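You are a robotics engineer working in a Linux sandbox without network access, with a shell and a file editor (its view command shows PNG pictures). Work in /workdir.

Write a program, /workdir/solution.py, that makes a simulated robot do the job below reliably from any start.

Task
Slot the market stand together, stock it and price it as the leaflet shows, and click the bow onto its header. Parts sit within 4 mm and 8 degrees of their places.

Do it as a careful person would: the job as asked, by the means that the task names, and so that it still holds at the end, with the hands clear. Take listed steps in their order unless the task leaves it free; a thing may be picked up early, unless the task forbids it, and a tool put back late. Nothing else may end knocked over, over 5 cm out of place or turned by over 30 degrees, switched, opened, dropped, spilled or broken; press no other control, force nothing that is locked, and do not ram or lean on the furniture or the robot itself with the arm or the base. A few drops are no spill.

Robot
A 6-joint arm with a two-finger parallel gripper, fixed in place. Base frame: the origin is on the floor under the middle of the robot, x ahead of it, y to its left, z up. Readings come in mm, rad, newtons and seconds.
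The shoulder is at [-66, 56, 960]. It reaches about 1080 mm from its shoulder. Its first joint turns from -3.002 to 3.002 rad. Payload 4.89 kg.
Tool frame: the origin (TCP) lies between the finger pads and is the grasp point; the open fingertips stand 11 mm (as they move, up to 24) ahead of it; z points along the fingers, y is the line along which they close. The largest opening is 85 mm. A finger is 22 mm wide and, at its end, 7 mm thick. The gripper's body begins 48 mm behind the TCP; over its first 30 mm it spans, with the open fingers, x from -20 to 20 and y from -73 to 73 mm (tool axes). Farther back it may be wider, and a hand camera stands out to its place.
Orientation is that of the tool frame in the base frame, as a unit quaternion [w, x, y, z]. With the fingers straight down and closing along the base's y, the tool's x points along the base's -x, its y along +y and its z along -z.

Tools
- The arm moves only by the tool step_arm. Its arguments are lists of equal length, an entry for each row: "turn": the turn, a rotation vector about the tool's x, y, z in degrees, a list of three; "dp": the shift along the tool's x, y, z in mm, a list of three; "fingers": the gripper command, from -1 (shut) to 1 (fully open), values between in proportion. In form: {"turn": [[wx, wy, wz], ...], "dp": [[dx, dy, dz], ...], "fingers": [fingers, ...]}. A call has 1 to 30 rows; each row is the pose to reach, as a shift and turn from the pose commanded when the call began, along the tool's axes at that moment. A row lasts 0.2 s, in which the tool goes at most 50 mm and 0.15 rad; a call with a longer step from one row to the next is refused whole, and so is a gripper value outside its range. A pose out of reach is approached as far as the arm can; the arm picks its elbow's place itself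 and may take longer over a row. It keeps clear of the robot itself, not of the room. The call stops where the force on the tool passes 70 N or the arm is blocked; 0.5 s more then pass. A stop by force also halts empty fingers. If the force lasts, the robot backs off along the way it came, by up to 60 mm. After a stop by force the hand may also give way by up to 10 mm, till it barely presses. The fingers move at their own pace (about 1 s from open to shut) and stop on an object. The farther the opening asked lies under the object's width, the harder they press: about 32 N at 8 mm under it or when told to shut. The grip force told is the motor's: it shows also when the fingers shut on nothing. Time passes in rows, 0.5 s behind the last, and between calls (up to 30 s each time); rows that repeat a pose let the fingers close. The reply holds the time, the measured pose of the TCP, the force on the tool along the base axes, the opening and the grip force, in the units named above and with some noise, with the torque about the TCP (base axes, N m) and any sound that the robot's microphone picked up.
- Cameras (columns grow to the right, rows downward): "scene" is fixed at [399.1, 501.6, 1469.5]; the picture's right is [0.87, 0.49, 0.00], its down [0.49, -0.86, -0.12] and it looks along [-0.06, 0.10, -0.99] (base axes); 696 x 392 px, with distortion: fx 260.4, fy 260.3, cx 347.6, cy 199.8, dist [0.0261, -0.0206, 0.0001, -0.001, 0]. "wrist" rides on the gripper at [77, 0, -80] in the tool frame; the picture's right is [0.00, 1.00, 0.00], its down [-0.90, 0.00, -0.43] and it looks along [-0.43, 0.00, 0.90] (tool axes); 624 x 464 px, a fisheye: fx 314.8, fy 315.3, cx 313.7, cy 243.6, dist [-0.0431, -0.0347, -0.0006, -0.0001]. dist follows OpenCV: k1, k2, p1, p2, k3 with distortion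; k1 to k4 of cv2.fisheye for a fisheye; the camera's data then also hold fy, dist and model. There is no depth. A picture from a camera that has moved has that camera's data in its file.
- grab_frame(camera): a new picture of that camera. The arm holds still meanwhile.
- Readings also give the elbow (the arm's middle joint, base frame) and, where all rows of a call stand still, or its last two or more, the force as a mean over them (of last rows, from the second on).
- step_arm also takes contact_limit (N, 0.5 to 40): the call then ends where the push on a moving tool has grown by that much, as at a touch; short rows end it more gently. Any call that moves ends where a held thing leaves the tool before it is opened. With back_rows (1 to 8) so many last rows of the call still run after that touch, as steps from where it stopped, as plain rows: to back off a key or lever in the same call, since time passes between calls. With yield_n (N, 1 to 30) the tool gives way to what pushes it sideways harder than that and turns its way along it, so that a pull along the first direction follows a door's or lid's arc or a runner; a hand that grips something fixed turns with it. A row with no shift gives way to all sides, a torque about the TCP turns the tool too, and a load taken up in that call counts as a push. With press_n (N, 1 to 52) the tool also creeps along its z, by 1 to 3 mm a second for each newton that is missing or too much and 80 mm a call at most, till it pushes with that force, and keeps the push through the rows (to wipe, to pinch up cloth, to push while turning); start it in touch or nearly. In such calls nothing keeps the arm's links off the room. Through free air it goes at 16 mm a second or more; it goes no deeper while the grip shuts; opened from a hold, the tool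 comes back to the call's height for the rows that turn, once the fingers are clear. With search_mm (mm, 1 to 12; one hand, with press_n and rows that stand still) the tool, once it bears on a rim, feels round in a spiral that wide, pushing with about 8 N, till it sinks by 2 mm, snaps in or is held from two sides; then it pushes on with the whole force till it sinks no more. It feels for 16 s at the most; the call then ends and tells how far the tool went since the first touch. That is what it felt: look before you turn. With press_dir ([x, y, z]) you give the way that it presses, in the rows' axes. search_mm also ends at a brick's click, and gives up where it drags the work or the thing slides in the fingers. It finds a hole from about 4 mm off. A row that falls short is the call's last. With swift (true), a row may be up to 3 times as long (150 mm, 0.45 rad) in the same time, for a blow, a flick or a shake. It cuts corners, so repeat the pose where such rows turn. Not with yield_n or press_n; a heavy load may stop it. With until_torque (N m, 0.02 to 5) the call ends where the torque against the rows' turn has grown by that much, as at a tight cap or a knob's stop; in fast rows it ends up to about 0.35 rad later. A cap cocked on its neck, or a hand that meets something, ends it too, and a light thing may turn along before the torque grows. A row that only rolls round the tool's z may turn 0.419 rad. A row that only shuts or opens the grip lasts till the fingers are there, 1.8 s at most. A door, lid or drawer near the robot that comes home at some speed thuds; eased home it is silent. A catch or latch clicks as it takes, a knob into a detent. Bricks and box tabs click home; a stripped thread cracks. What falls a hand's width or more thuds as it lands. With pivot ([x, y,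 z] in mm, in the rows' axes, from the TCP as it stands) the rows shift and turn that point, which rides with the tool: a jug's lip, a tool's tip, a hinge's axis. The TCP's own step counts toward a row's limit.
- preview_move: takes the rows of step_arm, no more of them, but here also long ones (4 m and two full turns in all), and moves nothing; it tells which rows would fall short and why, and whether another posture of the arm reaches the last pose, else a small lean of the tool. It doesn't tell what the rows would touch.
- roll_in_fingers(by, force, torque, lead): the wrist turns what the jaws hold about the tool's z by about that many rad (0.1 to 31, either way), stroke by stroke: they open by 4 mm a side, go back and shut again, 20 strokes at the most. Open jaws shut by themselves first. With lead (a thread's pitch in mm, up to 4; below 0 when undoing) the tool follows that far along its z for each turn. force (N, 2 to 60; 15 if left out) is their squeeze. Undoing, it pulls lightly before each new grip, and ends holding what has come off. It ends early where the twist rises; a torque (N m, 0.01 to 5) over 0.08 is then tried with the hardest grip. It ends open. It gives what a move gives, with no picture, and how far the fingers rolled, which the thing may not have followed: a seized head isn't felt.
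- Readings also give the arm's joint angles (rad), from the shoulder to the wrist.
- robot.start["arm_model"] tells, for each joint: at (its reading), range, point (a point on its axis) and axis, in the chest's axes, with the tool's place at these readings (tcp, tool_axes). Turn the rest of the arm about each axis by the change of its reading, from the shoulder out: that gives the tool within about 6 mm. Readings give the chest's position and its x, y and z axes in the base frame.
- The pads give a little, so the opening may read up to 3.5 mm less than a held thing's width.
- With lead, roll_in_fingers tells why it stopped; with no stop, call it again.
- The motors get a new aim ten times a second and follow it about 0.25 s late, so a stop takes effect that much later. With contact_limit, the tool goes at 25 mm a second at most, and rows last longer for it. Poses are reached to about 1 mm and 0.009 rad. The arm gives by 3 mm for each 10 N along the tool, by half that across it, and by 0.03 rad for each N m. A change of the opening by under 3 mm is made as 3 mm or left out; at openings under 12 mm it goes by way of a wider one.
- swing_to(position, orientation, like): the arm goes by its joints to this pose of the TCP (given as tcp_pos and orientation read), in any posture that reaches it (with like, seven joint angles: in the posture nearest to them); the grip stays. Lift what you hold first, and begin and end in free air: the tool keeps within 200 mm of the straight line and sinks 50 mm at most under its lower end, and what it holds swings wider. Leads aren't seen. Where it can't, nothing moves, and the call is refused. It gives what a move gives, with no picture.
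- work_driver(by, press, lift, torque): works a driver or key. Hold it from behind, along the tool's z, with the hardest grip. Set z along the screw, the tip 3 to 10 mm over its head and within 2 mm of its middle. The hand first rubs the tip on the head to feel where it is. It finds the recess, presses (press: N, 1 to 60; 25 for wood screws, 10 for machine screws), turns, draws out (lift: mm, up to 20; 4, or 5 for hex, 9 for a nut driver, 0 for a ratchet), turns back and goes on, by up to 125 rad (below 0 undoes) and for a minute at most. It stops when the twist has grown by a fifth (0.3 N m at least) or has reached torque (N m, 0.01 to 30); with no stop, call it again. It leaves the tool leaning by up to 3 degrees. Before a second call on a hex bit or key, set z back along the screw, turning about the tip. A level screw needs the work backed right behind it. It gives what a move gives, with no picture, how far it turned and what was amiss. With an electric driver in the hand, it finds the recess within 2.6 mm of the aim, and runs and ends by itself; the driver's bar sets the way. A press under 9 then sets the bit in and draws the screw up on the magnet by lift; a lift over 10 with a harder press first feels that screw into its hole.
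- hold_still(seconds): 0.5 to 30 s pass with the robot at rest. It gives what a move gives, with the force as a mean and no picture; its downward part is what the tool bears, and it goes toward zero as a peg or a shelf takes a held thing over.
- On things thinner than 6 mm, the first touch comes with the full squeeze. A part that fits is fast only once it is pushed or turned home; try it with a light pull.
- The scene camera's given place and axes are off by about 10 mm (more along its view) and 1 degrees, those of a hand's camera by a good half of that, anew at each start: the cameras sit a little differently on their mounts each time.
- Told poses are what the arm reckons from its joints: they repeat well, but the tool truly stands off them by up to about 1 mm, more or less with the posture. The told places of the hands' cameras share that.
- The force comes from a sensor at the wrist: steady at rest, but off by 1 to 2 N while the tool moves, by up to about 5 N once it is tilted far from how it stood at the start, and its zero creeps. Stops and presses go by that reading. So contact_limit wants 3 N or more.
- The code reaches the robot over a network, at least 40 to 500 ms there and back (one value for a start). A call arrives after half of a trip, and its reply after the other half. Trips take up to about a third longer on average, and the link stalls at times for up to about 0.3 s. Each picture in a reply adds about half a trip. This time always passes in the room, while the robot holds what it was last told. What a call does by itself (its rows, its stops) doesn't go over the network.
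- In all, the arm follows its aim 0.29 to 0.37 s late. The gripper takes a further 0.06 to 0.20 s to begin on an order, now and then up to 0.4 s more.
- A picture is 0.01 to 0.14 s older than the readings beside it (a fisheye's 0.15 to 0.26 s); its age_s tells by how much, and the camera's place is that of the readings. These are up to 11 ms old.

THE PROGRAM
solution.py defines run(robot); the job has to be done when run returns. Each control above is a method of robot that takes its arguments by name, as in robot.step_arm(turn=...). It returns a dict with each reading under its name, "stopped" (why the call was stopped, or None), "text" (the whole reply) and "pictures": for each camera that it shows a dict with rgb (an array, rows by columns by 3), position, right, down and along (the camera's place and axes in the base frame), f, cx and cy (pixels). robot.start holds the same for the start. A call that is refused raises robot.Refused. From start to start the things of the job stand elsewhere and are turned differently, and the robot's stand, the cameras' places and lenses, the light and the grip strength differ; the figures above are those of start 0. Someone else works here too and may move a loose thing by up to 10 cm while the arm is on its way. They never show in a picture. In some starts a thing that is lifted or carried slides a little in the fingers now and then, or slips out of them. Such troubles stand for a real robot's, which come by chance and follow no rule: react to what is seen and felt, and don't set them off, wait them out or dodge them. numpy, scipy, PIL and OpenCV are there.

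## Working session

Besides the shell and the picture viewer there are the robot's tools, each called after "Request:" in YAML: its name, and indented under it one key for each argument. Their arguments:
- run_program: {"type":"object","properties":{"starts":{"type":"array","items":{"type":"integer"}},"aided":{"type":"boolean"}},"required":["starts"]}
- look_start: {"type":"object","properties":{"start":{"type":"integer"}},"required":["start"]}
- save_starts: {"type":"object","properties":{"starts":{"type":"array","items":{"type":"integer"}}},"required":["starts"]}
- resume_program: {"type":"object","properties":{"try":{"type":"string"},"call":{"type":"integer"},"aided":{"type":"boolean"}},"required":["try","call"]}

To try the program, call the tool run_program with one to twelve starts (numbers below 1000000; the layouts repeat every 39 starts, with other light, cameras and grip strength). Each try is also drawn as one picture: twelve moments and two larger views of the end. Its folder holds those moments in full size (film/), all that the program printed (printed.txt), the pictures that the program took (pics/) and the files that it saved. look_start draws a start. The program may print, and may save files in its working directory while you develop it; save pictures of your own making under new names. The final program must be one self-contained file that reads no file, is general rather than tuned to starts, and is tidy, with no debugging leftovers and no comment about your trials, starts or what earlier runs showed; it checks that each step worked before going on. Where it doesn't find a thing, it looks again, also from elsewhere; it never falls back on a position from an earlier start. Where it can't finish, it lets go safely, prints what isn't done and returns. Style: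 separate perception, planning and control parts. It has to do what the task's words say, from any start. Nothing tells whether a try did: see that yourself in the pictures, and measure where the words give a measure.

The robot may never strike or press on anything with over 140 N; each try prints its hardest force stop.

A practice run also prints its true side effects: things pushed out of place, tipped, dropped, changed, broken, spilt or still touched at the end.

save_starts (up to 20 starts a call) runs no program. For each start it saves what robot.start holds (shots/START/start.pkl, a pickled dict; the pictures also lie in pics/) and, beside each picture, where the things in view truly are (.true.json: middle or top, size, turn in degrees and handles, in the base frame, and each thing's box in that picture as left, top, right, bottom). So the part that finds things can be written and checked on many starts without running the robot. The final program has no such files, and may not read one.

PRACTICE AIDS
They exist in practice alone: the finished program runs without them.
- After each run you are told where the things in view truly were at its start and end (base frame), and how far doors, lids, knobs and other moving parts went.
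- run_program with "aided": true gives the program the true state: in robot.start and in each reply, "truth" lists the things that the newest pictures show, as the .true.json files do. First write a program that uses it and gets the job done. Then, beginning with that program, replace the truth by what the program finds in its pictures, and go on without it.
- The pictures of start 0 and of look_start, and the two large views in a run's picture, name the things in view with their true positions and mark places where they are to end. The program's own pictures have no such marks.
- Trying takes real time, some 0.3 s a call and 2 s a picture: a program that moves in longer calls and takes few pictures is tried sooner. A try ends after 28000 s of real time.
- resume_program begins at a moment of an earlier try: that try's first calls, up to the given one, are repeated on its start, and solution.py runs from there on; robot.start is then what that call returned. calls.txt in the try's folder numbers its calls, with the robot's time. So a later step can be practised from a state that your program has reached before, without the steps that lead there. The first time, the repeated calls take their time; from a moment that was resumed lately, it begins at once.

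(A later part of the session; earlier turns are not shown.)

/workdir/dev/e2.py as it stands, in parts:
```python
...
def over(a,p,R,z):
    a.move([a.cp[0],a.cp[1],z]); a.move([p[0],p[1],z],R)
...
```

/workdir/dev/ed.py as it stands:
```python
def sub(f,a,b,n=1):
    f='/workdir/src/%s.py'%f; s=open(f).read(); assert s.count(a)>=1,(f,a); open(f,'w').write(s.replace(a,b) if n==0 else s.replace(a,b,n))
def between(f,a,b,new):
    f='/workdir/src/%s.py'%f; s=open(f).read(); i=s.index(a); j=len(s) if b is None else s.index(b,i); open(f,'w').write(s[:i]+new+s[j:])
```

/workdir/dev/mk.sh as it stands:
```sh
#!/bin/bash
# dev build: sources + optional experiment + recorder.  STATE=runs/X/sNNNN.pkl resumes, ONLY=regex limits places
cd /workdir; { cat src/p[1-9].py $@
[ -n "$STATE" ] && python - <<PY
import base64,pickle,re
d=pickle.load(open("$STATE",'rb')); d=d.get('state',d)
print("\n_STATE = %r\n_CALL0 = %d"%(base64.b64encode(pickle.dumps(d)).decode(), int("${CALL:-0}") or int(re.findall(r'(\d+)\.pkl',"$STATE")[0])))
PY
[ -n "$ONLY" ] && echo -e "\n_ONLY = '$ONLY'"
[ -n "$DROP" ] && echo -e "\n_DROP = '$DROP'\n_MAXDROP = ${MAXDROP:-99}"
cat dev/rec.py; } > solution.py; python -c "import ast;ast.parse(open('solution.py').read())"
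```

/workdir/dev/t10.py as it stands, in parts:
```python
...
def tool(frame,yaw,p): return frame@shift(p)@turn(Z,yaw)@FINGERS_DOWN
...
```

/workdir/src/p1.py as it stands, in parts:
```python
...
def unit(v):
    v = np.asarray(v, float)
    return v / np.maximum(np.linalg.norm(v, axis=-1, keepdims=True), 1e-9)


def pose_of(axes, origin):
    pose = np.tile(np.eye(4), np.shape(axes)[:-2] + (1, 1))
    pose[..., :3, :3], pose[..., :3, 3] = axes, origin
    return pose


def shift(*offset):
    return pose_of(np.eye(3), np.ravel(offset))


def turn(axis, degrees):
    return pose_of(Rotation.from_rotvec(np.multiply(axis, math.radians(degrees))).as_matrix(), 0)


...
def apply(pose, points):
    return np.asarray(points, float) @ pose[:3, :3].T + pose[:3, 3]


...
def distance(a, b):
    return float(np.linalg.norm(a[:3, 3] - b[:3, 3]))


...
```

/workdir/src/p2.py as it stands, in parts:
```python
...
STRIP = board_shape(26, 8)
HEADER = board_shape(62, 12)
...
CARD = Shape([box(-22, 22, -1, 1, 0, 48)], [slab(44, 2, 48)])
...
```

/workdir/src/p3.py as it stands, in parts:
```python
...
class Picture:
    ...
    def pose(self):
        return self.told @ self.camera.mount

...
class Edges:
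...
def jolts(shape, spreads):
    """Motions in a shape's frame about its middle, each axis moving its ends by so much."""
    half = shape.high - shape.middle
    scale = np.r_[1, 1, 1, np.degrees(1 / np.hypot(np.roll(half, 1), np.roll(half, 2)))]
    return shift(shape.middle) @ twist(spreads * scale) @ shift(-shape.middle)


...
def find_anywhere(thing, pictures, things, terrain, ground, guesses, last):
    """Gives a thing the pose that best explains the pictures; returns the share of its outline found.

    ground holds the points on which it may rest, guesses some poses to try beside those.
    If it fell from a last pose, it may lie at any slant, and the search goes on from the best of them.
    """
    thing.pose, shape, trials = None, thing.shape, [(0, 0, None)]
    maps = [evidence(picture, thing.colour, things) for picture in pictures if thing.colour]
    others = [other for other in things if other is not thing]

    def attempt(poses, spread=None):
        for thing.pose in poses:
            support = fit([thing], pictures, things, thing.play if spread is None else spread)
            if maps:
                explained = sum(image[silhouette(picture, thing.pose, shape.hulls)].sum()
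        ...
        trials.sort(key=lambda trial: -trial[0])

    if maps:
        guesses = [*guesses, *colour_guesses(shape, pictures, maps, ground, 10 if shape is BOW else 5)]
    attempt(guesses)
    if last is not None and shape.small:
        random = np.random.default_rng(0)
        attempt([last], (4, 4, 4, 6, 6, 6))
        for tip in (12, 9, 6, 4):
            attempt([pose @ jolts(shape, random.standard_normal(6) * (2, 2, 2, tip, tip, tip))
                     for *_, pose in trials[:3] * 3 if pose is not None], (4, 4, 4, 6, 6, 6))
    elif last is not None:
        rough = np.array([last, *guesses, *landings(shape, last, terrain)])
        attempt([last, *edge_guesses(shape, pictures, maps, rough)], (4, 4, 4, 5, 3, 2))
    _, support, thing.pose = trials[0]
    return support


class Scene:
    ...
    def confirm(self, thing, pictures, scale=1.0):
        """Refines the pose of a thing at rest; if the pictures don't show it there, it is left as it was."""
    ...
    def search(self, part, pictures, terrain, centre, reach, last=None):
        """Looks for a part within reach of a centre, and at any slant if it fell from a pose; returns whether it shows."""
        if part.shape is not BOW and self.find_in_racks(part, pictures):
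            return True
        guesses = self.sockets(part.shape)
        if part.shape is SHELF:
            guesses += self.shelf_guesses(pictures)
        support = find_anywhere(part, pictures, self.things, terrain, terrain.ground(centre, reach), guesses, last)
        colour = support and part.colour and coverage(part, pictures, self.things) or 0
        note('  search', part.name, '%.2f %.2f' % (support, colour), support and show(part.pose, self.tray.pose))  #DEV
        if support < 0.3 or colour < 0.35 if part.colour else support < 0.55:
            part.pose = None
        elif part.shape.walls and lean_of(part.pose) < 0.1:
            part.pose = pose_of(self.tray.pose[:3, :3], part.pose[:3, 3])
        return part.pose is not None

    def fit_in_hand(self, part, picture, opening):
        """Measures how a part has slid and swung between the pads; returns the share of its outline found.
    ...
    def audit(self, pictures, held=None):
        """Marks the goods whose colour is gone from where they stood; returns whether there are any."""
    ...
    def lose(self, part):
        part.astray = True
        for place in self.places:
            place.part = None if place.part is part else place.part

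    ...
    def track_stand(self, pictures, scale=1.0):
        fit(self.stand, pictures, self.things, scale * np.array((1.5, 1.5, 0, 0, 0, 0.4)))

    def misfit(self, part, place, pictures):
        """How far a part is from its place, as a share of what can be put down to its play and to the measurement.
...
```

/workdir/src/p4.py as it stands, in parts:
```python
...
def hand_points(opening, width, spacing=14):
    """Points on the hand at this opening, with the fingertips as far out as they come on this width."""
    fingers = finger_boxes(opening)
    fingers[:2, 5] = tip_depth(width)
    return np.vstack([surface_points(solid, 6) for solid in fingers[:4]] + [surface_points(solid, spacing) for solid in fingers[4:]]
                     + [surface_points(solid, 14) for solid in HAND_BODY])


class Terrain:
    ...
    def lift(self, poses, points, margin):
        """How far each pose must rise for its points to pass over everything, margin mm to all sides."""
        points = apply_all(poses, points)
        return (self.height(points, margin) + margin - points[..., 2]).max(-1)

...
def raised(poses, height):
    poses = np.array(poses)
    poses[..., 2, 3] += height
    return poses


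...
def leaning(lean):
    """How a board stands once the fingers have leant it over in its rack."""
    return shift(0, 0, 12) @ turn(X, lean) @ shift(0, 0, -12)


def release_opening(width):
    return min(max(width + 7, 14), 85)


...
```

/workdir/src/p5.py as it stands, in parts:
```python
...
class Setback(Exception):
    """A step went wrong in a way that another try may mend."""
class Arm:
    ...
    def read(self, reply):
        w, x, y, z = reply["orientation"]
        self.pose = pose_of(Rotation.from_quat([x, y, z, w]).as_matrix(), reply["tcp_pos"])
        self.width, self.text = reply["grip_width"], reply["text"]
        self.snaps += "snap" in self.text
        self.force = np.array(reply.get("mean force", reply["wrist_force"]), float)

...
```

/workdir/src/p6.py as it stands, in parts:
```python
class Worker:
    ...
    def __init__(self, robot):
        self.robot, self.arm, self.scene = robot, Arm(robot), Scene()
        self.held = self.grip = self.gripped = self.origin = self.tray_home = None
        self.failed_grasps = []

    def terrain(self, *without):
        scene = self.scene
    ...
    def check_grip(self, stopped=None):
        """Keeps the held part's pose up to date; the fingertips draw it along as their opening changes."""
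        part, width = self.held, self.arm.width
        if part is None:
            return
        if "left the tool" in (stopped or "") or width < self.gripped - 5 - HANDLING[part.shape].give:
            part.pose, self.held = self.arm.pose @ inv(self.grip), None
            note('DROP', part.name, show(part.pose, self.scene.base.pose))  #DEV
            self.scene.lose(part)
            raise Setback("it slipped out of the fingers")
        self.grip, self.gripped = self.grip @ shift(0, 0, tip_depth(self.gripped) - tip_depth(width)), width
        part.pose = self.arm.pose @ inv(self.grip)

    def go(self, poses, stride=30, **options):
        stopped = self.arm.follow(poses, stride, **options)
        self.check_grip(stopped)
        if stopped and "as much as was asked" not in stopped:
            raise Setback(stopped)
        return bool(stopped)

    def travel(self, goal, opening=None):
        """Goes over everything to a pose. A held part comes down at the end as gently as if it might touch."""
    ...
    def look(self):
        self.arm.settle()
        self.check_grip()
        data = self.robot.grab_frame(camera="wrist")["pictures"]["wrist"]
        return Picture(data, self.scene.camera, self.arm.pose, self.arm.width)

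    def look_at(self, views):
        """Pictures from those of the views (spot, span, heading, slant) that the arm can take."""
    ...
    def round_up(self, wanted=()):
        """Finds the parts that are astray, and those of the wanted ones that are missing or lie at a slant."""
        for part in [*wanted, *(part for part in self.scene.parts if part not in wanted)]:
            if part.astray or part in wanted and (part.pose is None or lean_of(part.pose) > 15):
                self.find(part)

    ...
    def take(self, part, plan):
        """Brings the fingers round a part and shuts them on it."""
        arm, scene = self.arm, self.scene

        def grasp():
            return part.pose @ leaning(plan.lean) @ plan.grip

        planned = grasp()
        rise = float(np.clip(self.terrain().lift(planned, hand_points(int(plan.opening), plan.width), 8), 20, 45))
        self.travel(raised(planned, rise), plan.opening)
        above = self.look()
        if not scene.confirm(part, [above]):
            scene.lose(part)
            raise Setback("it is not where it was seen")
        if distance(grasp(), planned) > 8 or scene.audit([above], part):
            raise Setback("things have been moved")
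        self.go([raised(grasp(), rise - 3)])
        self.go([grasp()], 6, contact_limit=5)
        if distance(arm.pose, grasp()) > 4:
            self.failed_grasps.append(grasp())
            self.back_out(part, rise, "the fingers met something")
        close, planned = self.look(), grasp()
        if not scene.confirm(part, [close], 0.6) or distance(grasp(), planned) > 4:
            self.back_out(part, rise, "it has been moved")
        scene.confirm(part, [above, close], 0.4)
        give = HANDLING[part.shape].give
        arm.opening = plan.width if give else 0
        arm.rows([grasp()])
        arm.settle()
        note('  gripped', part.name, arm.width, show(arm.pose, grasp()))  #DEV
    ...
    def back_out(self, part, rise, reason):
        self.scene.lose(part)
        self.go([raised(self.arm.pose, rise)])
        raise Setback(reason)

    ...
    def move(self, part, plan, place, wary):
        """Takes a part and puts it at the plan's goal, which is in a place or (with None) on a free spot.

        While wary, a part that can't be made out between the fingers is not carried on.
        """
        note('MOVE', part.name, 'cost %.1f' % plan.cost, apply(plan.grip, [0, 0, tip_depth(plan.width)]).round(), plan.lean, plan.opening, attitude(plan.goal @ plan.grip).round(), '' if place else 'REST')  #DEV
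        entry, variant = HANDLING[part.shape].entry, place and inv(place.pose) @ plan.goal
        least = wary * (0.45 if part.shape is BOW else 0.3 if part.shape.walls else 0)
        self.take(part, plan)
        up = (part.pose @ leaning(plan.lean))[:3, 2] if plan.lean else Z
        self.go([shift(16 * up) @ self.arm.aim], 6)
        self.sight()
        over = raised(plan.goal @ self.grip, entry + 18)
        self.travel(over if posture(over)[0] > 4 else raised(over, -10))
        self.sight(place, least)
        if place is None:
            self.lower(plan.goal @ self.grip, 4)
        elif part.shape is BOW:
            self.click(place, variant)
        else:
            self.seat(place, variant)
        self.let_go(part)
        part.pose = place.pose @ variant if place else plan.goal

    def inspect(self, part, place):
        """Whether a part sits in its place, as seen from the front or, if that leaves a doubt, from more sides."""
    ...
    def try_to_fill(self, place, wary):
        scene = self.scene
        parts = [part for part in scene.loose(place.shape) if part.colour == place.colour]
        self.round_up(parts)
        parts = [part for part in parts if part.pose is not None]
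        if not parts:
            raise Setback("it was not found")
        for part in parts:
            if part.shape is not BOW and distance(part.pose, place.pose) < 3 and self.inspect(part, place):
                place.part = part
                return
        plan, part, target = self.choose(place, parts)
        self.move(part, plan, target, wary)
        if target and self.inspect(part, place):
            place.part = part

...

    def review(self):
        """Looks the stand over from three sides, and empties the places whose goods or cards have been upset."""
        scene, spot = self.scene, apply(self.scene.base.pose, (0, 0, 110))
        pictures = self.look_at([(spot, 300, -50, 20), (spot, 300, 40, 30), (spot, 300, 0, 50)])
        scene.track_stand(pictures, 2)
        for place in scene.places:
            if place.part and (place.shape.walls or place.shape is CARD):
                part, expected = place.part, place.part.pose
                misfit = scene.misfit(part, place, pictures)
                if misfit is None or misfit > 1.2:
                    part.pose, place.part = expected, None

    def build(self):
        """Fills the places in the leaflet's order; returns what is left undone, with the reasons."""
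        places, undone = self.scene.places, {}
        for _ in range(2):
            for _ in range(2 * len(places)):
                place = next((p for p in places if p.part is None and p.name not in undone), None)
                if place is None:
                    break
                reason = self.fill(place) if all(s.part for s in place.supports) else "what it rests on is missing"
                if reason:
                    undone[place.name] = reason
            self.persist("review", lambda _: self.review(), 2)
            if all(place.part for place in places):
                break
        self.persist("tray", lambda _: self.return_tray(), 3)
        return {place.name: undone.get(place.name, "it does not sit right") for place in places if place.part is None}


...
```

View /workdir/view/m.png

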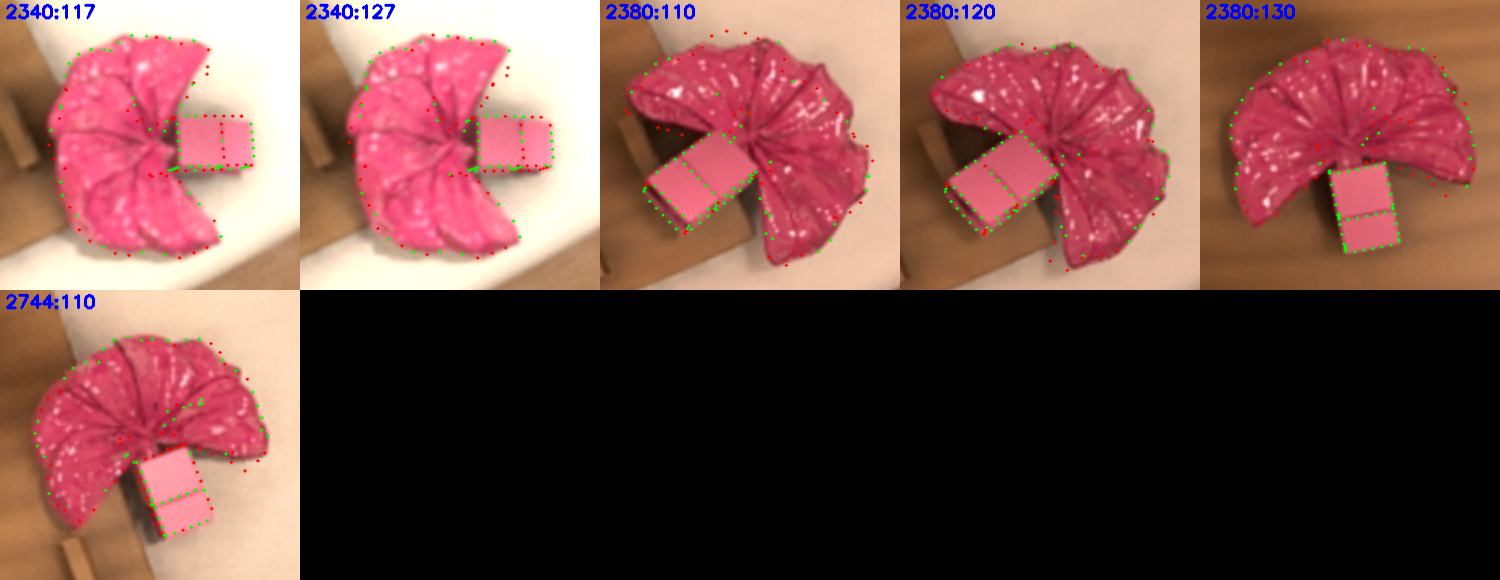

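```bash
cd /workdir; cat > /tmp/e4.py <<'EOF'
exec(open('/workdir/dev/ed.py').read())
between('p3','''        for tip in (12, 9, 6, 4):''','''    elif last is not None''','''        for tip in (12, 9, 6, 4):
            attempt([trials[0][2] @ turn(Z, yaw) @ jolts(shape, random.standard_normal(6) * (2, 2, 2, tip, tip, tip))
                     for yaw in (0, 180) * 5], (4, 4, 4, 6, 6, 6))
''')
sub('p3','''    thing.pose, shape, trials = None, thing.shape, [(0, 0, None)]''','''    thing.pose, shape, trials = None, thing.shape, [(0, 0, last)]''')
sub('p3','''            part.pose = pose_of(self.tray.pose[:3, :3], part.pose[:3, 3])
''','''            part.pose = pose_of(self.tray.pose[:3, :3], part.pose[:3, 3])
        elif part.shape in (STRIP, HEADER, CARD) and last is not None and part.pose[:3, 0] @ last[:3, 0] < 0:
            part.pose = part.pose @ turn(Z, 180)
''')
sub('p4','''def release_opening''','''def way_out(tool):
    """The direction, as steep as can be, in which open fingers leave a part without brushing it."""
    closing, slope = tool[:3, 1], tool[2, 1]
    return unit(Z - slope * closing - slope ** 4 * tool[:3, 2])


def release_opening''')
between('p6','''        planned = grasp()
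        rise =''','''        close, planned =''','''        def over(height):
            return shift(height * way_out(part.pose @ plan.grip)) @ grasp()

        planned = grasp()
        rise = self.terrain().lift(planned, hand_points(int(plan.opening), plan.width), 8)
        rise = float(np.clip(rise + 25 * abs(planned[2, 1]), 20, 45))
        self.travel(over(rise), plan.opening)
        above = self.look()
        if not scene.confirm(part, [above]):
            scene.lose(part)
            raise Setback("it is not where it was seen")
        if distance(grasp(), planned) > 8 or scene.audit([above], part):
            raise Setback("things have been moved")
        self.go([over(rise - 3)])
        self.go([grasp()], 6, contact_limit=5)
        if distance(arm.pose, grasp()) > 4:
            self.failed_grasps.append(grasp())
            self.back_out(part, rise, "the fingers met something")
''')
sub('p6','self.go([raised(self.arm.pose, rise)])','self.go([shift(rise * way_out(self.arm.pose)) @ self.arm.pose])')
sub('p6','''        up = (part.pose @ leaning(plan.lean))[:3, 2] if plan.lean else Z
        self.go([shift(16 * up) @ self.arm.aim], 6)
''','''        closing = self.arm.aim[:3, 1]
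        self.go([shift(16 * unit(1.1 * Z - closing[2] * closing)) @ self.arm.aim], 6)
''')
sub('p6','''            self.scene.lose(part)
            raise Setback("it slipped''','''            self.scene.lose(part)
            self.upset = True
            raise Setback("it slipped''')
sub('p6','''        self.failed_grasps = []

    def terrain''','''        self.failed_grasps, self.upset = [], False

    def terrain''')
sub('p6','''        self.round_up(parts)
        parts = [part for part in parts if part.pose is not None]
''','''        self.round_up(parts)
        if self.upset:
            self.review()
        parts = [part for part in parts if part.pose is not None]
''')
between('p6','    def review(self):','    def build','''    def review(self):
        """Looks the stand over from three sides, and inspects the parts on top that seem to have been upset."""
        scene, spot, self.upset = self.scene, apply(self.scene.base.pose, (0, 0, 110)), False
        pictures = self.look_at([(spot, 300, -50, 20), (spot, 300, 40, 30), (spot, 300, 0, 50)])
        scene.track_stand(pictures, 2)
        bearing = [support for place in scene.places if place.part for support in place.supports]
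        for place in scene.places:
            if place.part and place not in bearing:
                part, expected = place.part, place.part.pose
                misfit, part.pose = scene.misfit(part, place, pictures), expected
                if (misfit is None or misfit > 1.2) and not self.inspect(part, place):
                    scene.lose(part)
        self.round_up()

''')
EOF
python /tmp/e4.py; python dev/t36.py close 'bow' $(cd runs; ls -d 038_*) | cut -c10-150; sed -n '/def try_to_fill/,/def persist/p' src/p6.py
```

```text
2340 117 bow old 0.40 0.96 new 0.43 0.96 lean 72 [-0.76 4.94 0.72] [ -0.36  24.76 -174.34]  4.8s
2340 127 bow old 0.40 0.97 new 0.45 0.98 lean 69 [0.9 4.87 1.01] [  7.29  28.84 -176.47]  4.9s
2380 110 bow old 0.40 0.96 new 0.53 0.98 lean 109 [ 0.85 14.66 -2.03] [11.59 -2.71 3.02]  4.9s
2380 120 bow old 0.38 0.93 new 0.54 0.98 lean 109 [-1.22 10.06 -2.48] [ 7.32 0.32 -1.89]  5.0s
2380 130 bow old 0.52 0.98 new 0.54 0.98 lean 77 [-0.12 -3.17 0.72] [-5.38 0.58 1.83]  5.2s
2744 110 bow old 0.49 0.97 new 0.51 0.98 lean 81 [ 0.59 -0.71 0. ] [-3.28 0.15 2.19]  5.2s
    def try_to_fill(self, place, wary):
        scene = self.scene
        parts = [part for part in scene.loose(place.shape) if part.colour == place.colour]
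        self.round_up(parts)
        if self.upset:
            self.review()
        parts = [part for part in parts if part.pose is not None]
        if not parts:
            raise Setback("it was not found")
        for part in parts:
            if part.shape is not BOW and distance(part.pose, place.pose) < 3 and self.inspect(part, place):
                place.part = part
                return
        plan, part, target = self.choose(place, parts)
        self.move(part, plan, target, wary)
        if target and self.inspect(part, place):
            place.part = part

    def persist(self, name, step, tries, done=lambda: True):
```

```bash
cd /workdir; dev/mk.sh; tail -3 solution.py | cut -c1-80; grep -c _DROP solution.py
```

```text
if '_ONLY' in globals():
    _build = Worker.build
    Worker.build = lambda w: {k: v for k, v in _build(w).items() if _re.search(_
1
```

Request:
run_program:
  starts: [3917,3957,3999,4040,4080,4126,4166,4206,4247,4288,4291,4365]

```text
start 3917: the program ran to its end; ended at 1308 s after 792 calls; force stops 0; side effects: none; picture: runs/040_start3917/film.png
truly, at the start (base frame, mm): plywood stand base middle [401.0, 526.0, 769.0], turned -43.0 degrees; stepped side middle [522.0, 387.0, 884.0], turned -46.0 degrees; stepped side middle [547.0, 361.0, 884.0], turned -46.0 degrees; pink header board middle [734.0, 411.0, 799.0], turned -46.0 degrees; teal name strip middle [713.0, 392.0, 781.0], turned -46.0 degrees; white stand shelf middle [122.0, 681.0, 783.0], turned -45.0 degrees; pink bath fizzer middle [593.0, 247.0, 790.0], turned -46.0 degrees; blue bath fizzer middle [636.0, 203.0, 790.0], turned -46.0 degrees; yellow bath fizzer middle [550.0, 292.0, 790.0], turned -46.0 degrees; yellow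 price card middle [546.0, 216.0, 792.0], turned -46.0 degrees; white stand shelf middle [182.0, 741.0, 783.0], turned -45.0 degrees; green votive candle middle [684.0, 248.0, 793.0], turned -46.0 degrees; orange votive candle middle [598.0, 338.0, 793.0], turned -46.0 degrees; purple votive candle middle [641.0, 293.0, 793.0], turned -46.0 degrees; green price card middle [585.0, 175.0, 792.0], turned -46.0 degrees; white stand shelf middle [242.0, 801.0, 783.0], turned -45.0 degrees
truly, at the end (base frame, mm): plywood stand base middle [402.0, 529.0, 769.0], turned -43.0 degrees; stepped side middle [320.0, 604.0, 883.0], turned -43.0 degrees; stepped side middle [484.0, 452.0, 883.0], turned -43.0 degrees; pink header board middle [472.0, 605.0, 992.0], turned -43.0 degrees; teal name strip middle [331.0, 452.0, 794.0], turned -43.0 degrees; white stand shelf middle [359.0, 481.0, 815.0], turned -43.0 degrees; pink bath fizzer middle [302.0, 534.0, 835.0], turned -55.0 degrees; blue bath fizzer middle [340.0, 498.0, 835.0], turned 77.0 degrees; yellow bath fizzer middle [378.0, 463.0, 835.0], turned 18.0 degrees; yellow price card middle [413.0, 424.0, 836.0], turned -43.0 degrees; white stand shelf middle [400.0, 526.0, 850.0], turned -43.0 degrees; green votive candle middle [342.0, 579.0, 872.0], turned -42.0 degrees; orange votive candle middle [381.0, 545.0, 872.0], turned -43.0 degrees; purple votive candle middle [419.0, 508.0, 872.0], turned -44.0 degrees; green price card middle [452.0, 467.0, 871.0], turned -43.0 degrees; white stand shelf middle [443.0, 572.0, 885.0], turned -43.0 degrees
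Not done: name strip, as there is no place to look from.
calls 792 pics 138 cpu 82 time 1307.6

start 3957: the program ran to its end; ended at 1131 s after 647 calls; force stops 0; side effects: none; picture: runs/040_start3957/film.png
truly, at the start (base frame, mm): plywood stand base middle [433.0, 626.0, 769.0], turned -45.0 degrees; stepped side middle [560.0, 501.0, 884.0], turned -45.0 degrees; stepped side middle [586.0, 476.0, 884.0], turned -45.0 degrees; pink header board middle [771.0, 532.0, 799.0], turned -45.0 degrees; teal name strip middle [751.0, 511.0, 781.0], turned -45.0 degrees; white stand shelf middle [158.0, 787.0, 783.0], turned -45.0 degrees; pink bath fizzer middle [635.0, 364.0, 790.0], turned -45.0 degrees; blue bath fizzer middle [679.0, 320.0, 790.0], turned -45.0 degrees; yellow bath fizzer middle [591.0, 408.0, 790.0], turned -45.0 degrees; yellow price card middle [589.0, 332.0, 792.0], turned -45.0 degrees; white stand shelf middle [218.0, 847.0, 783.0], turned -45.0 degrees; green votive candle middle [725.0, 367.0, 793.0], turned -45.0 degrees; orange votive candle middle [638.0, 455.0, 793.0], turned -45.0 degrees; purple votive candle middle [682.0, 411.0, 793.0], turned -45.0 degrees; green price card middle [629.0, 291.0, 792.0], turned -45.0 degrees; white stand shelf middle [278.0, 907.0, 783.0], turned -45.0 degrees
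truly, at the end (base frame, mm): plywood stand base middle [433.0, 626.0, 769.0], turned -44.0 degrees; stepped side middle [352.0, 704.0, 883.0], turned -45.0 degrees; stepped side middle [512.0, 547.0, 883.0], turned -44.0 degrees; pink header board middle [505.0, 700.0, 992.0], turned -44.0 degrees; teal name strip middle [360.0, 551.0, 794.0], turned -44.0 degrees; white stand shelf middle [388.0, 581.0, 815.0], turned -44.0 degrees; pink bath fizzer middle [332.0, 636.0, 835.0], turned 16.0 degrees; blue bath fizzer middle [369.0, 599.0, 835.0], turned -135.0 degrees; yellow bath fizzer middle [407.0, 562.0, 835.0], turned 15.0 degrees; yellow price card middle [437.0, 521.0, 836.0], turned -44.0 degrees; white stand shelf middle [431.0, 624.0, 850.0], turned -44.0 degrees; green votive candle middle [375.0, 677.0, 872.0], turned -41.0 degrees; orange votive candle middle [411.0, 643.0, 872.0], turned -44.0 degrees; purple votive candle middle [450.0, 605.0, 872.0], turned -47.0 degrees; green price card middle [480.0, 564.0, 871.0], turned -44.0 degrees; white stand shelf middle [475.0, 668.0, 885.0], turned -44.0 degrees
calls 647 pics 116 cpu 58 time 1130.3

start 3999: the program ran to its end; ended at 1236 s after 889 calls; force stops 0; side effects: none; picture: runs/040_start3999/film.png
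truly, at the start (base frame, mm): plywood stand base middle [425.0, 569.0, 769.0], turned -44.0 degrees; stepped side middle [554.0, 421.0, 884.0], turned -44.0 degrees; stepped side middle [580.0, 395.0, 884.0], turned -44.0 degrees; pink header board middle [765.0, 453.0, 799.0], turned -44.0 degrees; teal name strip middle [744.0, 432.0, 781.0], turned -44.0 degrees; white stand shelf middle [158.0, 716.0, 783.0], turned -45.0 degrees; pink bath fizzer middle [630.0, 284.0, 790.0], turned -44.0 degrees; blue bath fizzer middle [674.0, 240.0, 790.0], turned -44.0 degrees; yellow bath fizzer middle [586.0, 327.0, 790.0], turned -44.0 degrees; yellow price card middle [584.0, 251.0, 792.0], turned -44.0 degrees; white stand shelf middle [218.0, 776.0, 783.0], turned -45.0 degrees; green votive candle middle [720.0, 287.0, 793.0], turned -44.0 degrees; orange votive candle middle [632.0, 374.0, 793.0], turned -44.0 degrees; purple votive candle middle [676.0, 331.0, 793.0], turned -44.0 degrees; green price card middle [624.0, 211.0, 792.0], turned -44.0 degrees; white stand shelf middle [278.0, 837.0, 783.0], turned -45.0 degrees
truly, at the end (base frame, mm): plywood stand base middle [425.0, 569.0, 769.0], turned -44.0 degrees; stepped side middle [345.0, 647.0, 883.0], turned -44.0 degrees; stepped side middle [505.0, 491.0, 883.0], turned -44.0 degrees; pink header board middle [498.0, 643.0, 992.0], turned -44.0 degrees; teal name strip middle [352.0, 494.0, 794.0], turned -44.0 degrees; white stand shelf middle [380.0, 524.0, 815.0], turned -45.0 degrees; pink bath fizzer middle [325.0, 579.0, 835.0], turned -84.0 degrees; blue bath fizzer middle [361.0, 543.0, 835.0], turned 15.0 degrees; yellow bath fizzer middle [399.0, 505.0, 835.0], turned 16.0 degrees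; yellow price card middle [430.0, 464.0, 836.0], turned -44.0 degrees; white stand shelf middle [424.0, 567.0, 850.0], turned -44.0 degrees; green votive candle middle [367.0, 621.0, 872.0], turned -43.0 degrees; orange votive candle middle [405.0, 585.0, 872.0], turned -76.0 degrees; purple votive candle middle [443.0, 548.0, 872.0], turned -46.0 degrees; green price card middle [473.0, 507.0, 871.0], turned -44.0 degrees; white stand shelf middle [468.0, 612.0, 885.0], turned -44.0 degrees
calls 889 pics 164 cpu 96 time 1235.6

start 4040: the program ran to its end; ended at 1283 s after 891 calls; force stops 0; side effects: none; picture: runs/040_start4040/film.png
truly, at the start (base frame, mm): plywood stand base middle [457.0, 656.0, 769.0], turned -41.0 degrees; stepped side middle [593.0, 534.0, 884.0], turned -45.0 degrees; stepped side middle [618.0, 508.0, 884.0], turned -45.0 degrees; pink header board middle [804.0, 564.0, 799.0], turned -45.0 degrees; teal name strip middle [783.0, 543.0, 781.0], turned -45.0 degrees; white stand shelf middle [161.0, 853.0, 783.0], turned -45.0 degrees; pink bath fizzer middle [668.0, 396.0, 790.0], turned -45.0 degrees; blue bath fizzer middle [711.0, 352.0, 790.0], turned -45.0 degrees; yellow bath fizzer middle [624.0, 440.0, 790.0], turned -45.0 degrees; yellow price card middle [621.0, 364.0, 792.0], turned -45.0 degrees; white stand shelf middle [222.0, 912.0, 783.0], turned -45.0 degrees; green votive candle middle [758.0, 399.0, 793.0], turned -45.0 degrees; orange votive candle middle [670.0, 486.0, 793.0], turned -45.0 degrees; purple votive candle middle [714.0, 443.0, 793.0], turned -45.0 degrees; green price card middle [661.0, 323.0, 792.0], turned -45.0 degrees; white stand shelf middle [282.0, 972.0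, 783.0], turned -45.0 degrees
truly, at the end (base frame, mm): plywood stand base middle [446.0, 644.0, 769.0], turned -42.0 degrees; stepped side middle [530.0, 570.0, 883.0], turned -42.0 degrees; stepped side middle [362.0, 719.0, 883.0], turned -42.0 degrees; pink header board middle [515.0, 722.0, 992.0], turned -42.0 degrees; teal name strip middle [377.0, 567.0, 794.0], turned -42.0 degrees; white stand shelf middle [404.0, 597.0, 815.0], turned -42.0 degrees; pink bath fizzer middle [345.0, 649.0, 835.0], turned 19.0 degrees; blue bath fizzer middle [384.0, 613.0, 835.0], turned 79.0 degrees; yellow bath fizzer middle [424.0, 579.0, 835.0], turned 18.0 degrees; yellow price card middle [457.0, 538.0, 836.0], turned -41.0 degrees; white stand shelf middle [445.0, 644.0, 850.0], turned -42.0 degrees; green votive candle middle [387.0, 695.0, 872.0], turned -40.0 degrees; orange votive candle middle [426.0, 661.0, 872.0], turned -43.0 degrees; purple votive candle middle [464.0, 625.0, 872.0], turned -42.0 degrees; green price card middle [497.0, 586.0, 876.0], turned -41.0 degrees; white stand shelf middle [486.0, 689.0, 885.0], turned -42.0 degrees
calls 891 pics 152 cpu 89 time 1282.9

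start 4080: the program ran to its end; ended at 1064 s after 698 calls; force stops 0; side effects: none; picture: runs/040_start4080/film.png
truly, at the start (base frame, mm): plywood stand base middle [296.0, 686.0, 769.0], turned -39.0 degrees; stepped side middle [434.0, 557.0, 884.0], turned -45.0 degrees; stepped side middle [459.0, 531.0, 884.0], turned -45.0 degrees; pink header board middle [645.0, 587.0, 799.0], turned -45.0 degrees; teal name strip middle [625.0, 566.0, 781.0], turned -45.0 degrees; white stand shelf middle [16.0, 858.0, 783.0], turned -45.0 degrees; pink bath fizzer middle [508.0, 419.0, 790.0], turned -45.0 degrees; blue bath fizzer middle [552.0, 375.0, 790.0], turned -45.0 degrees; yellow bath fizzer middle [465.0, 463.0, 790.0], turned -45.0 degrees; yellow price card middle [462.0, 387.0, 792.0], turned -45.0 degrees; white stand shelf middle [76.0, 918.0, 783.0], turned -45.0 degrees; green votive candle middle [599.0, 422.0, 793.0], turned -45.0 degrees; orange votive candle middle [511.0, 510.0, 793.0], turned -45.0 degrees; purple votive candle middle [555.0, 466.0, 793.0], turned -45.0 degrees; green price card middle [502.0, 347.0, 792.0], turned -45.0 degrees; white stand shelf middle [136.0, 978.0, 783.0], turned -45.0 degrees
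truly, at the end (base frame, mm): plywood stand base middle [296.0, 686.0, 769.0], turned -39.0 degrees; stepped side middle [383.0, 615.0, 883.0], turned -39.0 degrees; stepped side middle [208.0, 755.0, 883.0], turned -39.0 degrees; pink header board middle [360.0, 767.0, 992.0], turned -39.0 degrees; teal name strip middle [231.0, 604.0, 794.0], turned -39.0 degrees; white stand shelf middle [256.0, 636.0, 815.0], turned -39.0 degrees; pink bath fizzer middle [195.0, 686.0, 835.0], turned 21.0 degrees; blue bath fizzer middle [235.0, 652.0, 835.0], turned 22.0 degrees; yellow bath fizzer middle [277.0, 620.0, 835.0], turned -9.0 degrees; yellow price card middle [312.0, 581.0, 836.0], turned -39.0 degrees; white stand shelf middle [295.0, 685.0, 850.0], turned -39.0 degrees; green votive candle middle [234.0, 733.0, 872.0], turned -38.0 degrees; orange votive candle middle [275.0, 701.0, 872.0], turned -40.0 degrees; purple votive candle middle [315.0, 668.0, 872.0], turned -40.0 degrees; green price card middle [352.0, 631.0, 871.0], turned -39.0 degrees; white stand shelf middle [334.0, 733.0, 885.0], turned -39.0 degrees
calls 698 pics 126 cpu 67 time 1063.2

start 4126: the program ran to its end; ended at 1103 s after 778 calls; force stops 0; side effects: stand price on the floor; picture: runs/040_start4126/film.png
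truly, at the start (base frame, mm): plywood stand base middle [510.0, 676.0, 769.0], turned -46.0 degrees; stepped side middle [638.0, 559.0, 884.0], turned -45.0 degrees; stepped side middle [663.0, 534.0, 884.0], turned -45.0 degrees; pink header board middle [849.0, 590.0, 799.0], turned -45.0 degrees; teal name strip middle [828.0, 569.0, 781.0], turned -45.0 degrees; white stand shelf middle [202.0, 842.0, 783.0], turned 134.0 degrees; pink bath fizzer middle [713.0, 422.0, 790.0], turned -45.0 degrees; blue bath fizzer middle [757.0, 378.0, 790.0], turned -45.0 degrees; yellow bath fizzer middle [669.0, 465.0, 790.0], turned -45.0 degrees; yellow price card middle [667.0, 389.0, 792.0], turned -45.0 degrees; white stand shelf middle [296.0, 891.0, 783.0], turned -46.0 degrees; green votive candle middle [803.0, 425.0, 793.0], turned -45.0 degrees; orange votive candle middle [715.0, 512.0, 793.0], turned -45.0 degrees; purple votive candle middle [759.0, 469.0, 793.0], turned -45.0 degrees; green price card middle [707.0, 349.0, 792.0], turned -45.0 degrees; white stand shelf middle [358.0, 950.0, 783.0], turned -46.0 degrees
truly, at the end (base frame, mm): plywood stand base middle [482.0, 649.0, 769.0], turned -45.0 degrees; stepped side middle [560.0, 569.0, 883.0], turned -45.0 degrees; stepped side middle [402.0, 728.0, 883.0], turned -45.0 degrees; pink header board middle [847.0, 591.0, 799.0], turned -45.0 degrees; teal name strip middle [408.0, 575.0, 794.0], turned -45.0 degrees; white stand shelf middle [435.0, 604.0, 815.0], turned -45.0 degrees; pink bath fizzer middle [379.0, 659.0, 835.0], turned 16.0 degrees; blue bath fizzer middle [417.0, 622.0, 835.0], turned 15.0 degrees; yellow bath fizzer middle [454.0, 585.0, 835.0], turned 15.0 degrees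; yellow price card middle [484.0, 541.0, 836.0], turned -45.0 degrees; white stand shelf middle [479.0, 647.0, 850.0], turned -45.0 degrees; green votive candle middle [424.0, 701.0, 872.0], turned -44.0 degrees; orange votive candle middle [461.0, 666.0, 872.0], turned -45.0 degrees; purple votive candle middle [498.0, 627.0, 872.0], turned -45.0 degrees; white stand shelf middle [525.0, 691.0, 885.0], turned -45.0 degrees; blue mini lotion middle [469.0, 746.0, 918.0], turned -46.0 degrees
Not done: green card, as it was not found.
Not done: header, as there is no free way.
Not done: bow, as what it rests on is missing.
calls 778 pics 149 cpu 73 time 1102.6

start 4166: the program ran to its end; ended at 1136 s after 750 calls; force stops 0; side effects: none; picture: runs/040_start4166/film.png
truly, at the start (base frame, mm): plywood stand base middle [457.0, 603.0, 769.0], turned -44.0 degrees; stepped side middle [593.0, 463.0, 884.0], turned -45.0 degrees; stepped side middle [618.0, 437.0, 884.0], turned -45.0 degrees; pink header board middle [804.0, 493.0, 799.0], turned -45.0 degrees; teal name strip middle [783.0, 472.0, 781.0], turned -45.0 degrees; white stand shelf middle [146.0, 763.0, 783.0], turned 143.0 degrees; pink bath fizzer middle [668.0, 325.0, 790.0], turned -45.0 degrees; blue bath fizzer middle [711.0, 281.0, 790.0], turned -45.0 degrees; yellow bath fizzer middle [624.0, 369.0, 790.0], turned -45.0 degrees; yellow price card middle [621.0, 293.0, 792.0], turned -45.0 degrees; white stand shelf middle [253.0, 812.0, 783.0], turned -45.0 degrees; green votive candle middle [758.0, 328.0, 793.0], turned -45.0 degrees; orange votive candle middle [670.0, 416.0, 793.0], turned -45.0 degrees; purple votive candle middle [714.0, 372.0, 793.0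], turned -45.0 degrees; green price card middle [661.0, 253.0, 792.0], turned -45.0 degrees; white stand shelf middle [313.0, 872.0, 783.0], turned -45.0 degrees
truly, at the end (base frame, mm): plywood stand base middle [459.0, 604.0, 769.0], turned -44.0 degrees; stepped side middle [540.0, 527.0, 883.0], turned -44.0 degrees; stepped side middle [378.0, 681.0, 883.0], turned -44.0 degrees; pink header board middle [530.0, 680.0, 992.0], turned -44.0 degrees; teal name strip middle [386.0, 529.0, 794.0], turned -44.0 degrees; white stand shelf middle [457.0, 603.0, 850.0], turned -43.0 degrees; pink bath fizzer middle [358.0, 613.0, 835.0], turned 16.0 degrees; blue bath fizzer middle [396.0, 577.0, 835.0], turned -133.0 degrees; yellow bath fizzer middle [435.0, 540.0, 835.0], turned 16.0 degrees; yellow price card middle [467.0, 499.0, 836.0], turned -43.0 degrees; white stand shelf middle [416.0, 559.0, 815.0], turned -44.0 degrees; green votive candle middle [400.0, 656.0, 872.0], turned -42.0 degrees; orange votive candle middle [437.0, 621.0, 872.0], turned -43.0 degrees; purple votive candle middle [476.0, 585.0, 872.0], turned -44.0 degrees; green price card middle [509.0, 543.0, 871.0], turned -43.0 degrees; white stand shelf middle [501.0, 648.0, 885.0], turned -44.0 degrees
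calls 750 pics 128 cpu 70 time 1136.2

start 4206: the program ran to its end; ended at 975 s after 688 calls; force stops 0; side effects: none; picture: runs/040_start4206/film.png
truly, at the start (base frame, mm): plywood stand base middle [464.0, 670.0, 769.0], turned -48.0 degrees; stepped side middle [593.0, 534.0, 884.0], turned -45.0 degrees; stepped side middle [618.0, 508.0, 884.0], turned -45.0 degrees; pink header board middle [804.0, 564.0, 799.0], turned -45.0 degrees; teal name strip middle [783.0, 543.0, 781.0], turned -45.0 degrees; white stand shelf middle [193.0, 822.0, 783.0], turned -45.0 degrees; pink bath fizzer middle [668.0, 396.0, 790.0], turned -45.0 degrees; blue bath fizzer middle [711.0, 352.0, 790.0], turned -45.0 degrees; yellow bath fizzer middle [609.0, 445.0, 790.0], turned -45.0 degrees; yellow price card middle [621.0, 364.0, 792.0], turned -45.0 degrees; white stand shelf middle [253.0, 882.0, 783.0], turned -45.0 degrees; green votive candle middle [758.0, 399.0, 793.0], turned -45.0 degrees; orange votive candle middle [670.0, 486.0, 793.0], turned -45.0 degrees; purple votive candle middle [714.0, 443.0, 793.0], turned -45.0 degrees; green price card middle [661.0, 323.0, 792.0], turned -45.0 degrees; white stand shelf middle [313.0, 943.0, 783.0], turned -45.0 degrees
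truly, at the end (base frame, mm): plywood stand base middle [436.0, 644.0, 769.0], turned -48.0 degrees; stepped side middle [510.0, 561.0, 883.0], turned -48.0 degrees; stepped side middle [360.0, 727.0, 883.0], turned -48.0 degrees; pink header board middle [513.0, 713.0, 992.0], turned -48.0 degrees; teal name strip middle [359.0, 574.0, 794.0], turned -48.0 degrees; white stand shelf middle [388.0, 601.0, 815.0], turned -48.0 degrees; pink bath fizzer middle [335.0, 659.0, 835.0], turned 13.0 degrees; blue bath fizzer middle [369.0, 620.0, 835.0], turned 12.0 degrees; yellow bath fizzer middle [405.0, 581.0, 835.0], turned 13.0 degrees; yellow price card middle [433.0, 538.0, 836.0], turned -48.0 degrees; white stand shelf middle [434.0, 642.0, 850.0], turned -48.0 degrees; green votive candle middle [381.0, 699.0, 872.0], turned -47.0 degrees; orange votive candle middle [415.0, 662.0, 872.0], turned -48.0 degrees; purple votive candle middle [452.0, 622.0, 872.0], turned -50.0 degrees; green price card middle [478.0, 577.0, 871.0], turned -48.0 degrees; white stand shelf middle [480.0, 684.0, 885.0], turned -48.0 degrees
calls 688 pics 128 cpu 62 time 975.0

start 4247: the program ran to its end; ended at 975 s after 660 calls; force stops 0; side effects: none; picture: runs/040_start4247/film.png
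truly, at the start (base frame, mm): plywood stand base middle [440.0, 631.0, 769.0], turned -46.0 degrees; stepped side middle [558.0, 473.0, 884.0], turned -43.0 degrees; stepped side middle [584.0, 448.0, 884.0], turned -43.0 degrees; pink header board middle [768.0, 509.0, 799.0], turned -43.0 degrees; teal name strip middle [748.0, 488.0, 781.0], turned -43.0 degrees; white stand shelf middle [143.0, 739.0, 783.0], turned -42.0 degrees; pink bath fizzer middle [637.0, 338.0, 790.0], turned -43.0 degrees; blue bath fizzer middle [682.0, 295.0, 790.0], turned -43.0 degrees; yellow bath fizzer middle [592.0, 380.0, 790.0], turned -43.0 degrees; yellow price card middle [591.0, 304.0, 792.0], turned -43.0 degrees; white stand shelf middle [215.0, 832.0, 783.0], turned -48.0 degrees; green votive candle middle [727.0, 343.0, 793.0], turned -43.0 degrees; orange votive candle middle [637.0, 428.0, 793.0], turned -43.0 degrees; purple votive candle middle [682.0, 386.0, 793.0], turned -43.0 degrees; green price card middle [633.0, 265.0, 792.0], turned -43.0 degrees; white stand shelf middle [278.0, 889.0, 783.0], turned -48.0 degrees
truly, at the end (base frame, mm): plywood stand base middle [440.0, 631.0, 769.0], turned -46.0 degrees; stepped side middle [518.0, 550.0, 883.0], turned -46.0 degrees; stepped side middle [362.0, 710.0, 883.0], turned -46.0 degrees; pink header board middle [514.0, 703.0, 992.0], turned -46.0 degrees; teal name strip middle [366.0, 558.0, 794.0], turned -46.0 degrees; white stand shelf middle [438.0, 629.0, 850.0], turned -46.0 degrees; pink bath fizzer middle [341.0, 642.0, 835.0], turned 15.0 degrees; blue bath fizzer middle [377.0, 604.0, 835.0], turned 104.0 degrees; yellow bath fizzer middle [414.0, 567.0, 835.0], turned 19.0 degrees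; yellow price card middle [444.0, 524.0, 836.0], turned -45.0 degrees; white stand shelf middle [395.0, 586.0, 815.0], turned -46.0 degrees; green votive candle middle [384.0, 684.0, 872.0], turned -45.0 degrees; orange votive candle middle [419.0, 648.0, 872.0], turned -45.0 degrees; purple votive candle middle [455.0, 610.0, 872.0], turned -45.0 degrees; green price card middle [484.0, 566.0, 871.0], turned -46.0 degrees; white stand shelf middle [483.0, 673.0, 885.0], turned -46.0 degrees
calls 660 pics 121 cpu 65 time 975.1

start 4288: the program ran to its end; ended at 854 s after 629 calls; force stops 0; side effects: none; picture: runs/040_start4288/film.png
truly, at the start (base frame, mm): plywood stand base middle [283.0, 693.0, 769.0], turned -50.0 degrees; stepped side middle [419.0, 566.0, 884.0], turned -48.0 degrees; stepped side middle [443.0, 540.0, 884.0], turned -48.0 degrees; pink header board middle [631.0, 586.0, 799.0], turned -48.0 degrees; teal name strip middle [610.0, 567.0, 781.0], turned -48.0 degrees; white stand shelf middle [10.0, 851.0, 783.0], turned -43.0 degrees; pink bath fizzer middle [487.0, 425.0, 790.0], turned -48.0 degrees; blue bath fizzer middle [529.0, 380.0, 790.0], turned -48.0 degrees; yellow bath fizzer middle [445.0, 471.0, 790.0], turned -48.0 degrees; yellow price card middle [439.0, 395.0, 792.0], turned -48.0 degrees; white stand shelf middle [68.0, 913.0, 783.0], turned -43.0 degrees; green votive candle middle [592.0, 403.0, 793.0], turned -141.0 degrees; orange votive candle middle [494.0, 516.0, 793.0], turned -48.0 degrees; purple votive candle middle [536.0, 470.0, 793.0], turned -48.0 degrees; green price card middle [477.0, 353.0, 792.0], turned -48.0 degrees; white stand shelf middle [126.0, 976.0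, 783.0], turned -43.0 degrees
truly, at the end (base frame, mm): plywood stand base middle [283.0, 693.0, 769.0], turned -50.0 degrees; stepped side middle [355.0, 607.0, 883.0], turned -50.0 degrees; stepped side middle [209.0, 778.0, 883.0], turned -50.0 degrees; pink header board middle [361.0, 760.0, 992.0], turned -50.0 degrees; teal name strip middle [203.0, 625.0, 794.0], turned -49.0 degrees; white stand shelf middle [234.0, 652.0, 815.0], turned -49.0 degrees; pink bath fizzer middle [183.0, 711.0, 835.0], turned 11.0 degrees; blue bath fizzer middle [217.0, 672.0, 835.0], turned -79.0 degrees; yellow bath fizzer middle [251.0, 632.0, 835.0], turned -19.0 degrees; yellow price card middle [278.0, 587.0, 836.0], turned -49.0 degrees; white stand shelf middle [280.0, 691.0, 850.0], turned -50.0 degrees; green votive candle middle [229.0, 751.0, 872.0], turned -142.0 degrees; orange votive candle middle [263.0, 710.0, 872.0], turned -50.0 degrees; purple votive candle middle [296.0, 671.0, 872.0], turned -49.0 degrees; green price card middle [324.0, 626.0, 871.0], turned -50.0 degrees; white stand shelf middle [328.0, 731.0, 885.0], turned -50.0 degrees
calls 629 pics 115 cpu 58 time 853.5

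start 4291: the program ran to its end; ended at 1042 s after 700 calls; force stops 0; side effects: none; picture: runs/040_start4291/film.png
truly, at the start (base frame, mm): plywood stand base middle [325.0, 595.0, 769.0], turned -44.0 degrees; stepped side middle [451.0, 463.0, 884.0], turned -45.0 degrees; stepped side middle [477.0, 437.0, 884.0], turned -45.0 degrees; pink header board middle [663.0, 493.0, 799.0], turned -45.0 degrees; teal name strip middle [642.0, 472.0, 781.0], turned -45.0 degrees; white stand shelf middle [26.0, 774.0, 783.0], turned -44.0 degrees; pink bath fizzer middle [526.0, 325.0, 790.0], turned -45.0 degrees; blue bath fizzer middle [570.0, 281.0, 790.0], turned -45.0 degrees; yellow bath fizzer middle [482.0, 369.0, 790.0], turned -45.0 degrees; yellow price card middle [480.0, 293.0, 792.0], turned -45.0 degrees; white stand shelf middle [85.0, 835.0, 783.0], turned -44.0 degrees; green votive candle middle [621.0, 315.0, 793.0], turned 144.0 degrees; orange votive candle middle [529.0, 416.0, 793.0], turned -45.0 degrees; purple votive candle middle [572.0, 383.0, 793.0], turned 46.0 degrees; green price card middle [520.0, 253.0, 792.0], turned -45.0 degrees; white stand shelf middle [145.0, 896.0, 783.0], turned -44.0 degrees
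truly, at the end (base frame, mm): plywood stand base middle [325.0, 595.0, 769.0], turned -44.0 degrees; stepped side middle [404.0, 516.0, 883.0], turned -45.0 degrees; stepped side middle [244.0, 673.0, 883.0], turned -45.0 degrees; pink header board middle [397.0, 668.0, 992.0], turned -45.0 degrees; teal name strip middle [251.0, 521.0, 794.0], turned -45.0 degrees; white stand shelf middle [280.0, 550.0, 815.0], turned -45.0 degrees; pink bath fizzer middle [225.0, 604.0, 835.0], turned 16.0 degrees; blue bath fizzer middle [262.0, 567.0, 835.0], turned 16.0 degrees; yellow bath fizzer middle [299.0, 531.0, 835.0], turned 15.0 degrees; yellow price card middle [333.0, 491.0, 836.0], turned -45.0 degrees; white stand shelf middle [323.0, 593.0, 850.0], turned -44.0 degrees; green votive candle middle [268.0, 647.0, 872.0], turned 145.0 degrees; orange votive candle middle [304.0, 612.0, 872.0], turned -44.0 degrees; purple votive candle middle [342.0, 574.0, 872.0], turned 46.0 degrees; green price card middle [374.0, 533.0, 871.0], turned -44.0 degrees; white stand shelf middle [367.0, 637.0, 885.0], turned -44.0 degrees
calls 700 pics 131 cpu 78 time 1041.8

start 4365: the program ran to its end; ended at 1690 s after 1027 calls; force stops 0; side effects: none; picture: runs/040_start4365/film.png
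truly, at the start (base frame, mm): plywood stand base middle [332.0, 601.0, 769.0], turned -45.0 degrees; stepped side middle [461.0, 468.0, 884.0], turned -49.0 degrees; stepped side middle [485.0, 441.0, 884.0], turned -49.0 degrees; pink header board middle [673.0, 484.0, 799.0], turned -49.0 degrees; teal name strip middle [652.0, 465.0, 781.0], turned -49.0 degrees; white stand shelf middle [52.0, 752.0, 783.0], turned -45.0 degrees; pink bath fizzer middle [526.0, 326.0, 790.0], turned -49.0 degrees; blue bath fizzer middle [567.0, 279.0, 790.0], turned -49.0 degrees; yellow bath fizzer middle [471.0, 358.0, 790.0], turned 54.0 degrees; yellow price card middle [478.0, 297.0, 792.0], turned -49.0 degrees; white stand shelf middle [112.0, 812.0, 783.0], turned -45.0 degrees; green votive candle middle [617.0, 323.0, 793.0], turned -49.0 degrees; orange votive candle middle [535.0, 416.0, 793.0], turned -49.0 degrees; purple votive candle middle [576.0, 369.0, 793.0], turned -49.0 degrees; green price card middle [515.0, 254.0, 792.0], turned -49.0 degrees; white stand shelf middle [172.0, 872.0, 783.0], turned -45.0 degrees
truly, at the end (base frame, mm): plywood stand base middle [331.0, 599.0, 769.0], turned -45.0 degrees; stepped side middle [409.0, 520.0, 883.0], turned -45.0 degrees; stepped side middle [251.0, 678.0, 883.0], turned -45.0 degrees; pink header board middle [405.0, 672.0, 992.0], turned -45.0 degrees; teal name strip middle [257.0, 526.0, 794.0], turned -45.0 degrees; white stand shelf middle [286.0, 555.0, 815.0], turned -45.0 degrees; pink bath fizzer middle [230.0, 609.0, 835.0], turned 16.0 degrees; blue bath fizzer middle [267.0, 573.0, 835.0], turned 15.0 degrees; yellow bath fizzer middle [304.0, 536.0, 835.0], turned 87.0 degrees;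 yellow price card middle [332.0, 492.0, 836.0], turned -45.0 degrees; white stand shelf middle [328.0, 598.0, 850.0], turned -45.0 degrees; green votive candle middle [273.0, 653.0, 872.0], turned -45.0 degrees; orange votive candle middle [309.0, 617.0, 872.0], turned -45.0 degrees; purple votive candle middle [347.0, 581.0, 872.0], turned -43.0 degrees; green price card middle [375.0, 540.0, 877.0], turned -45.0 degrees; white stand shelf middle [373.0, 641.0, 885.0], turned -45.0 degrees
calls 1027 pics 153 cpu 85 time 1689.6
```

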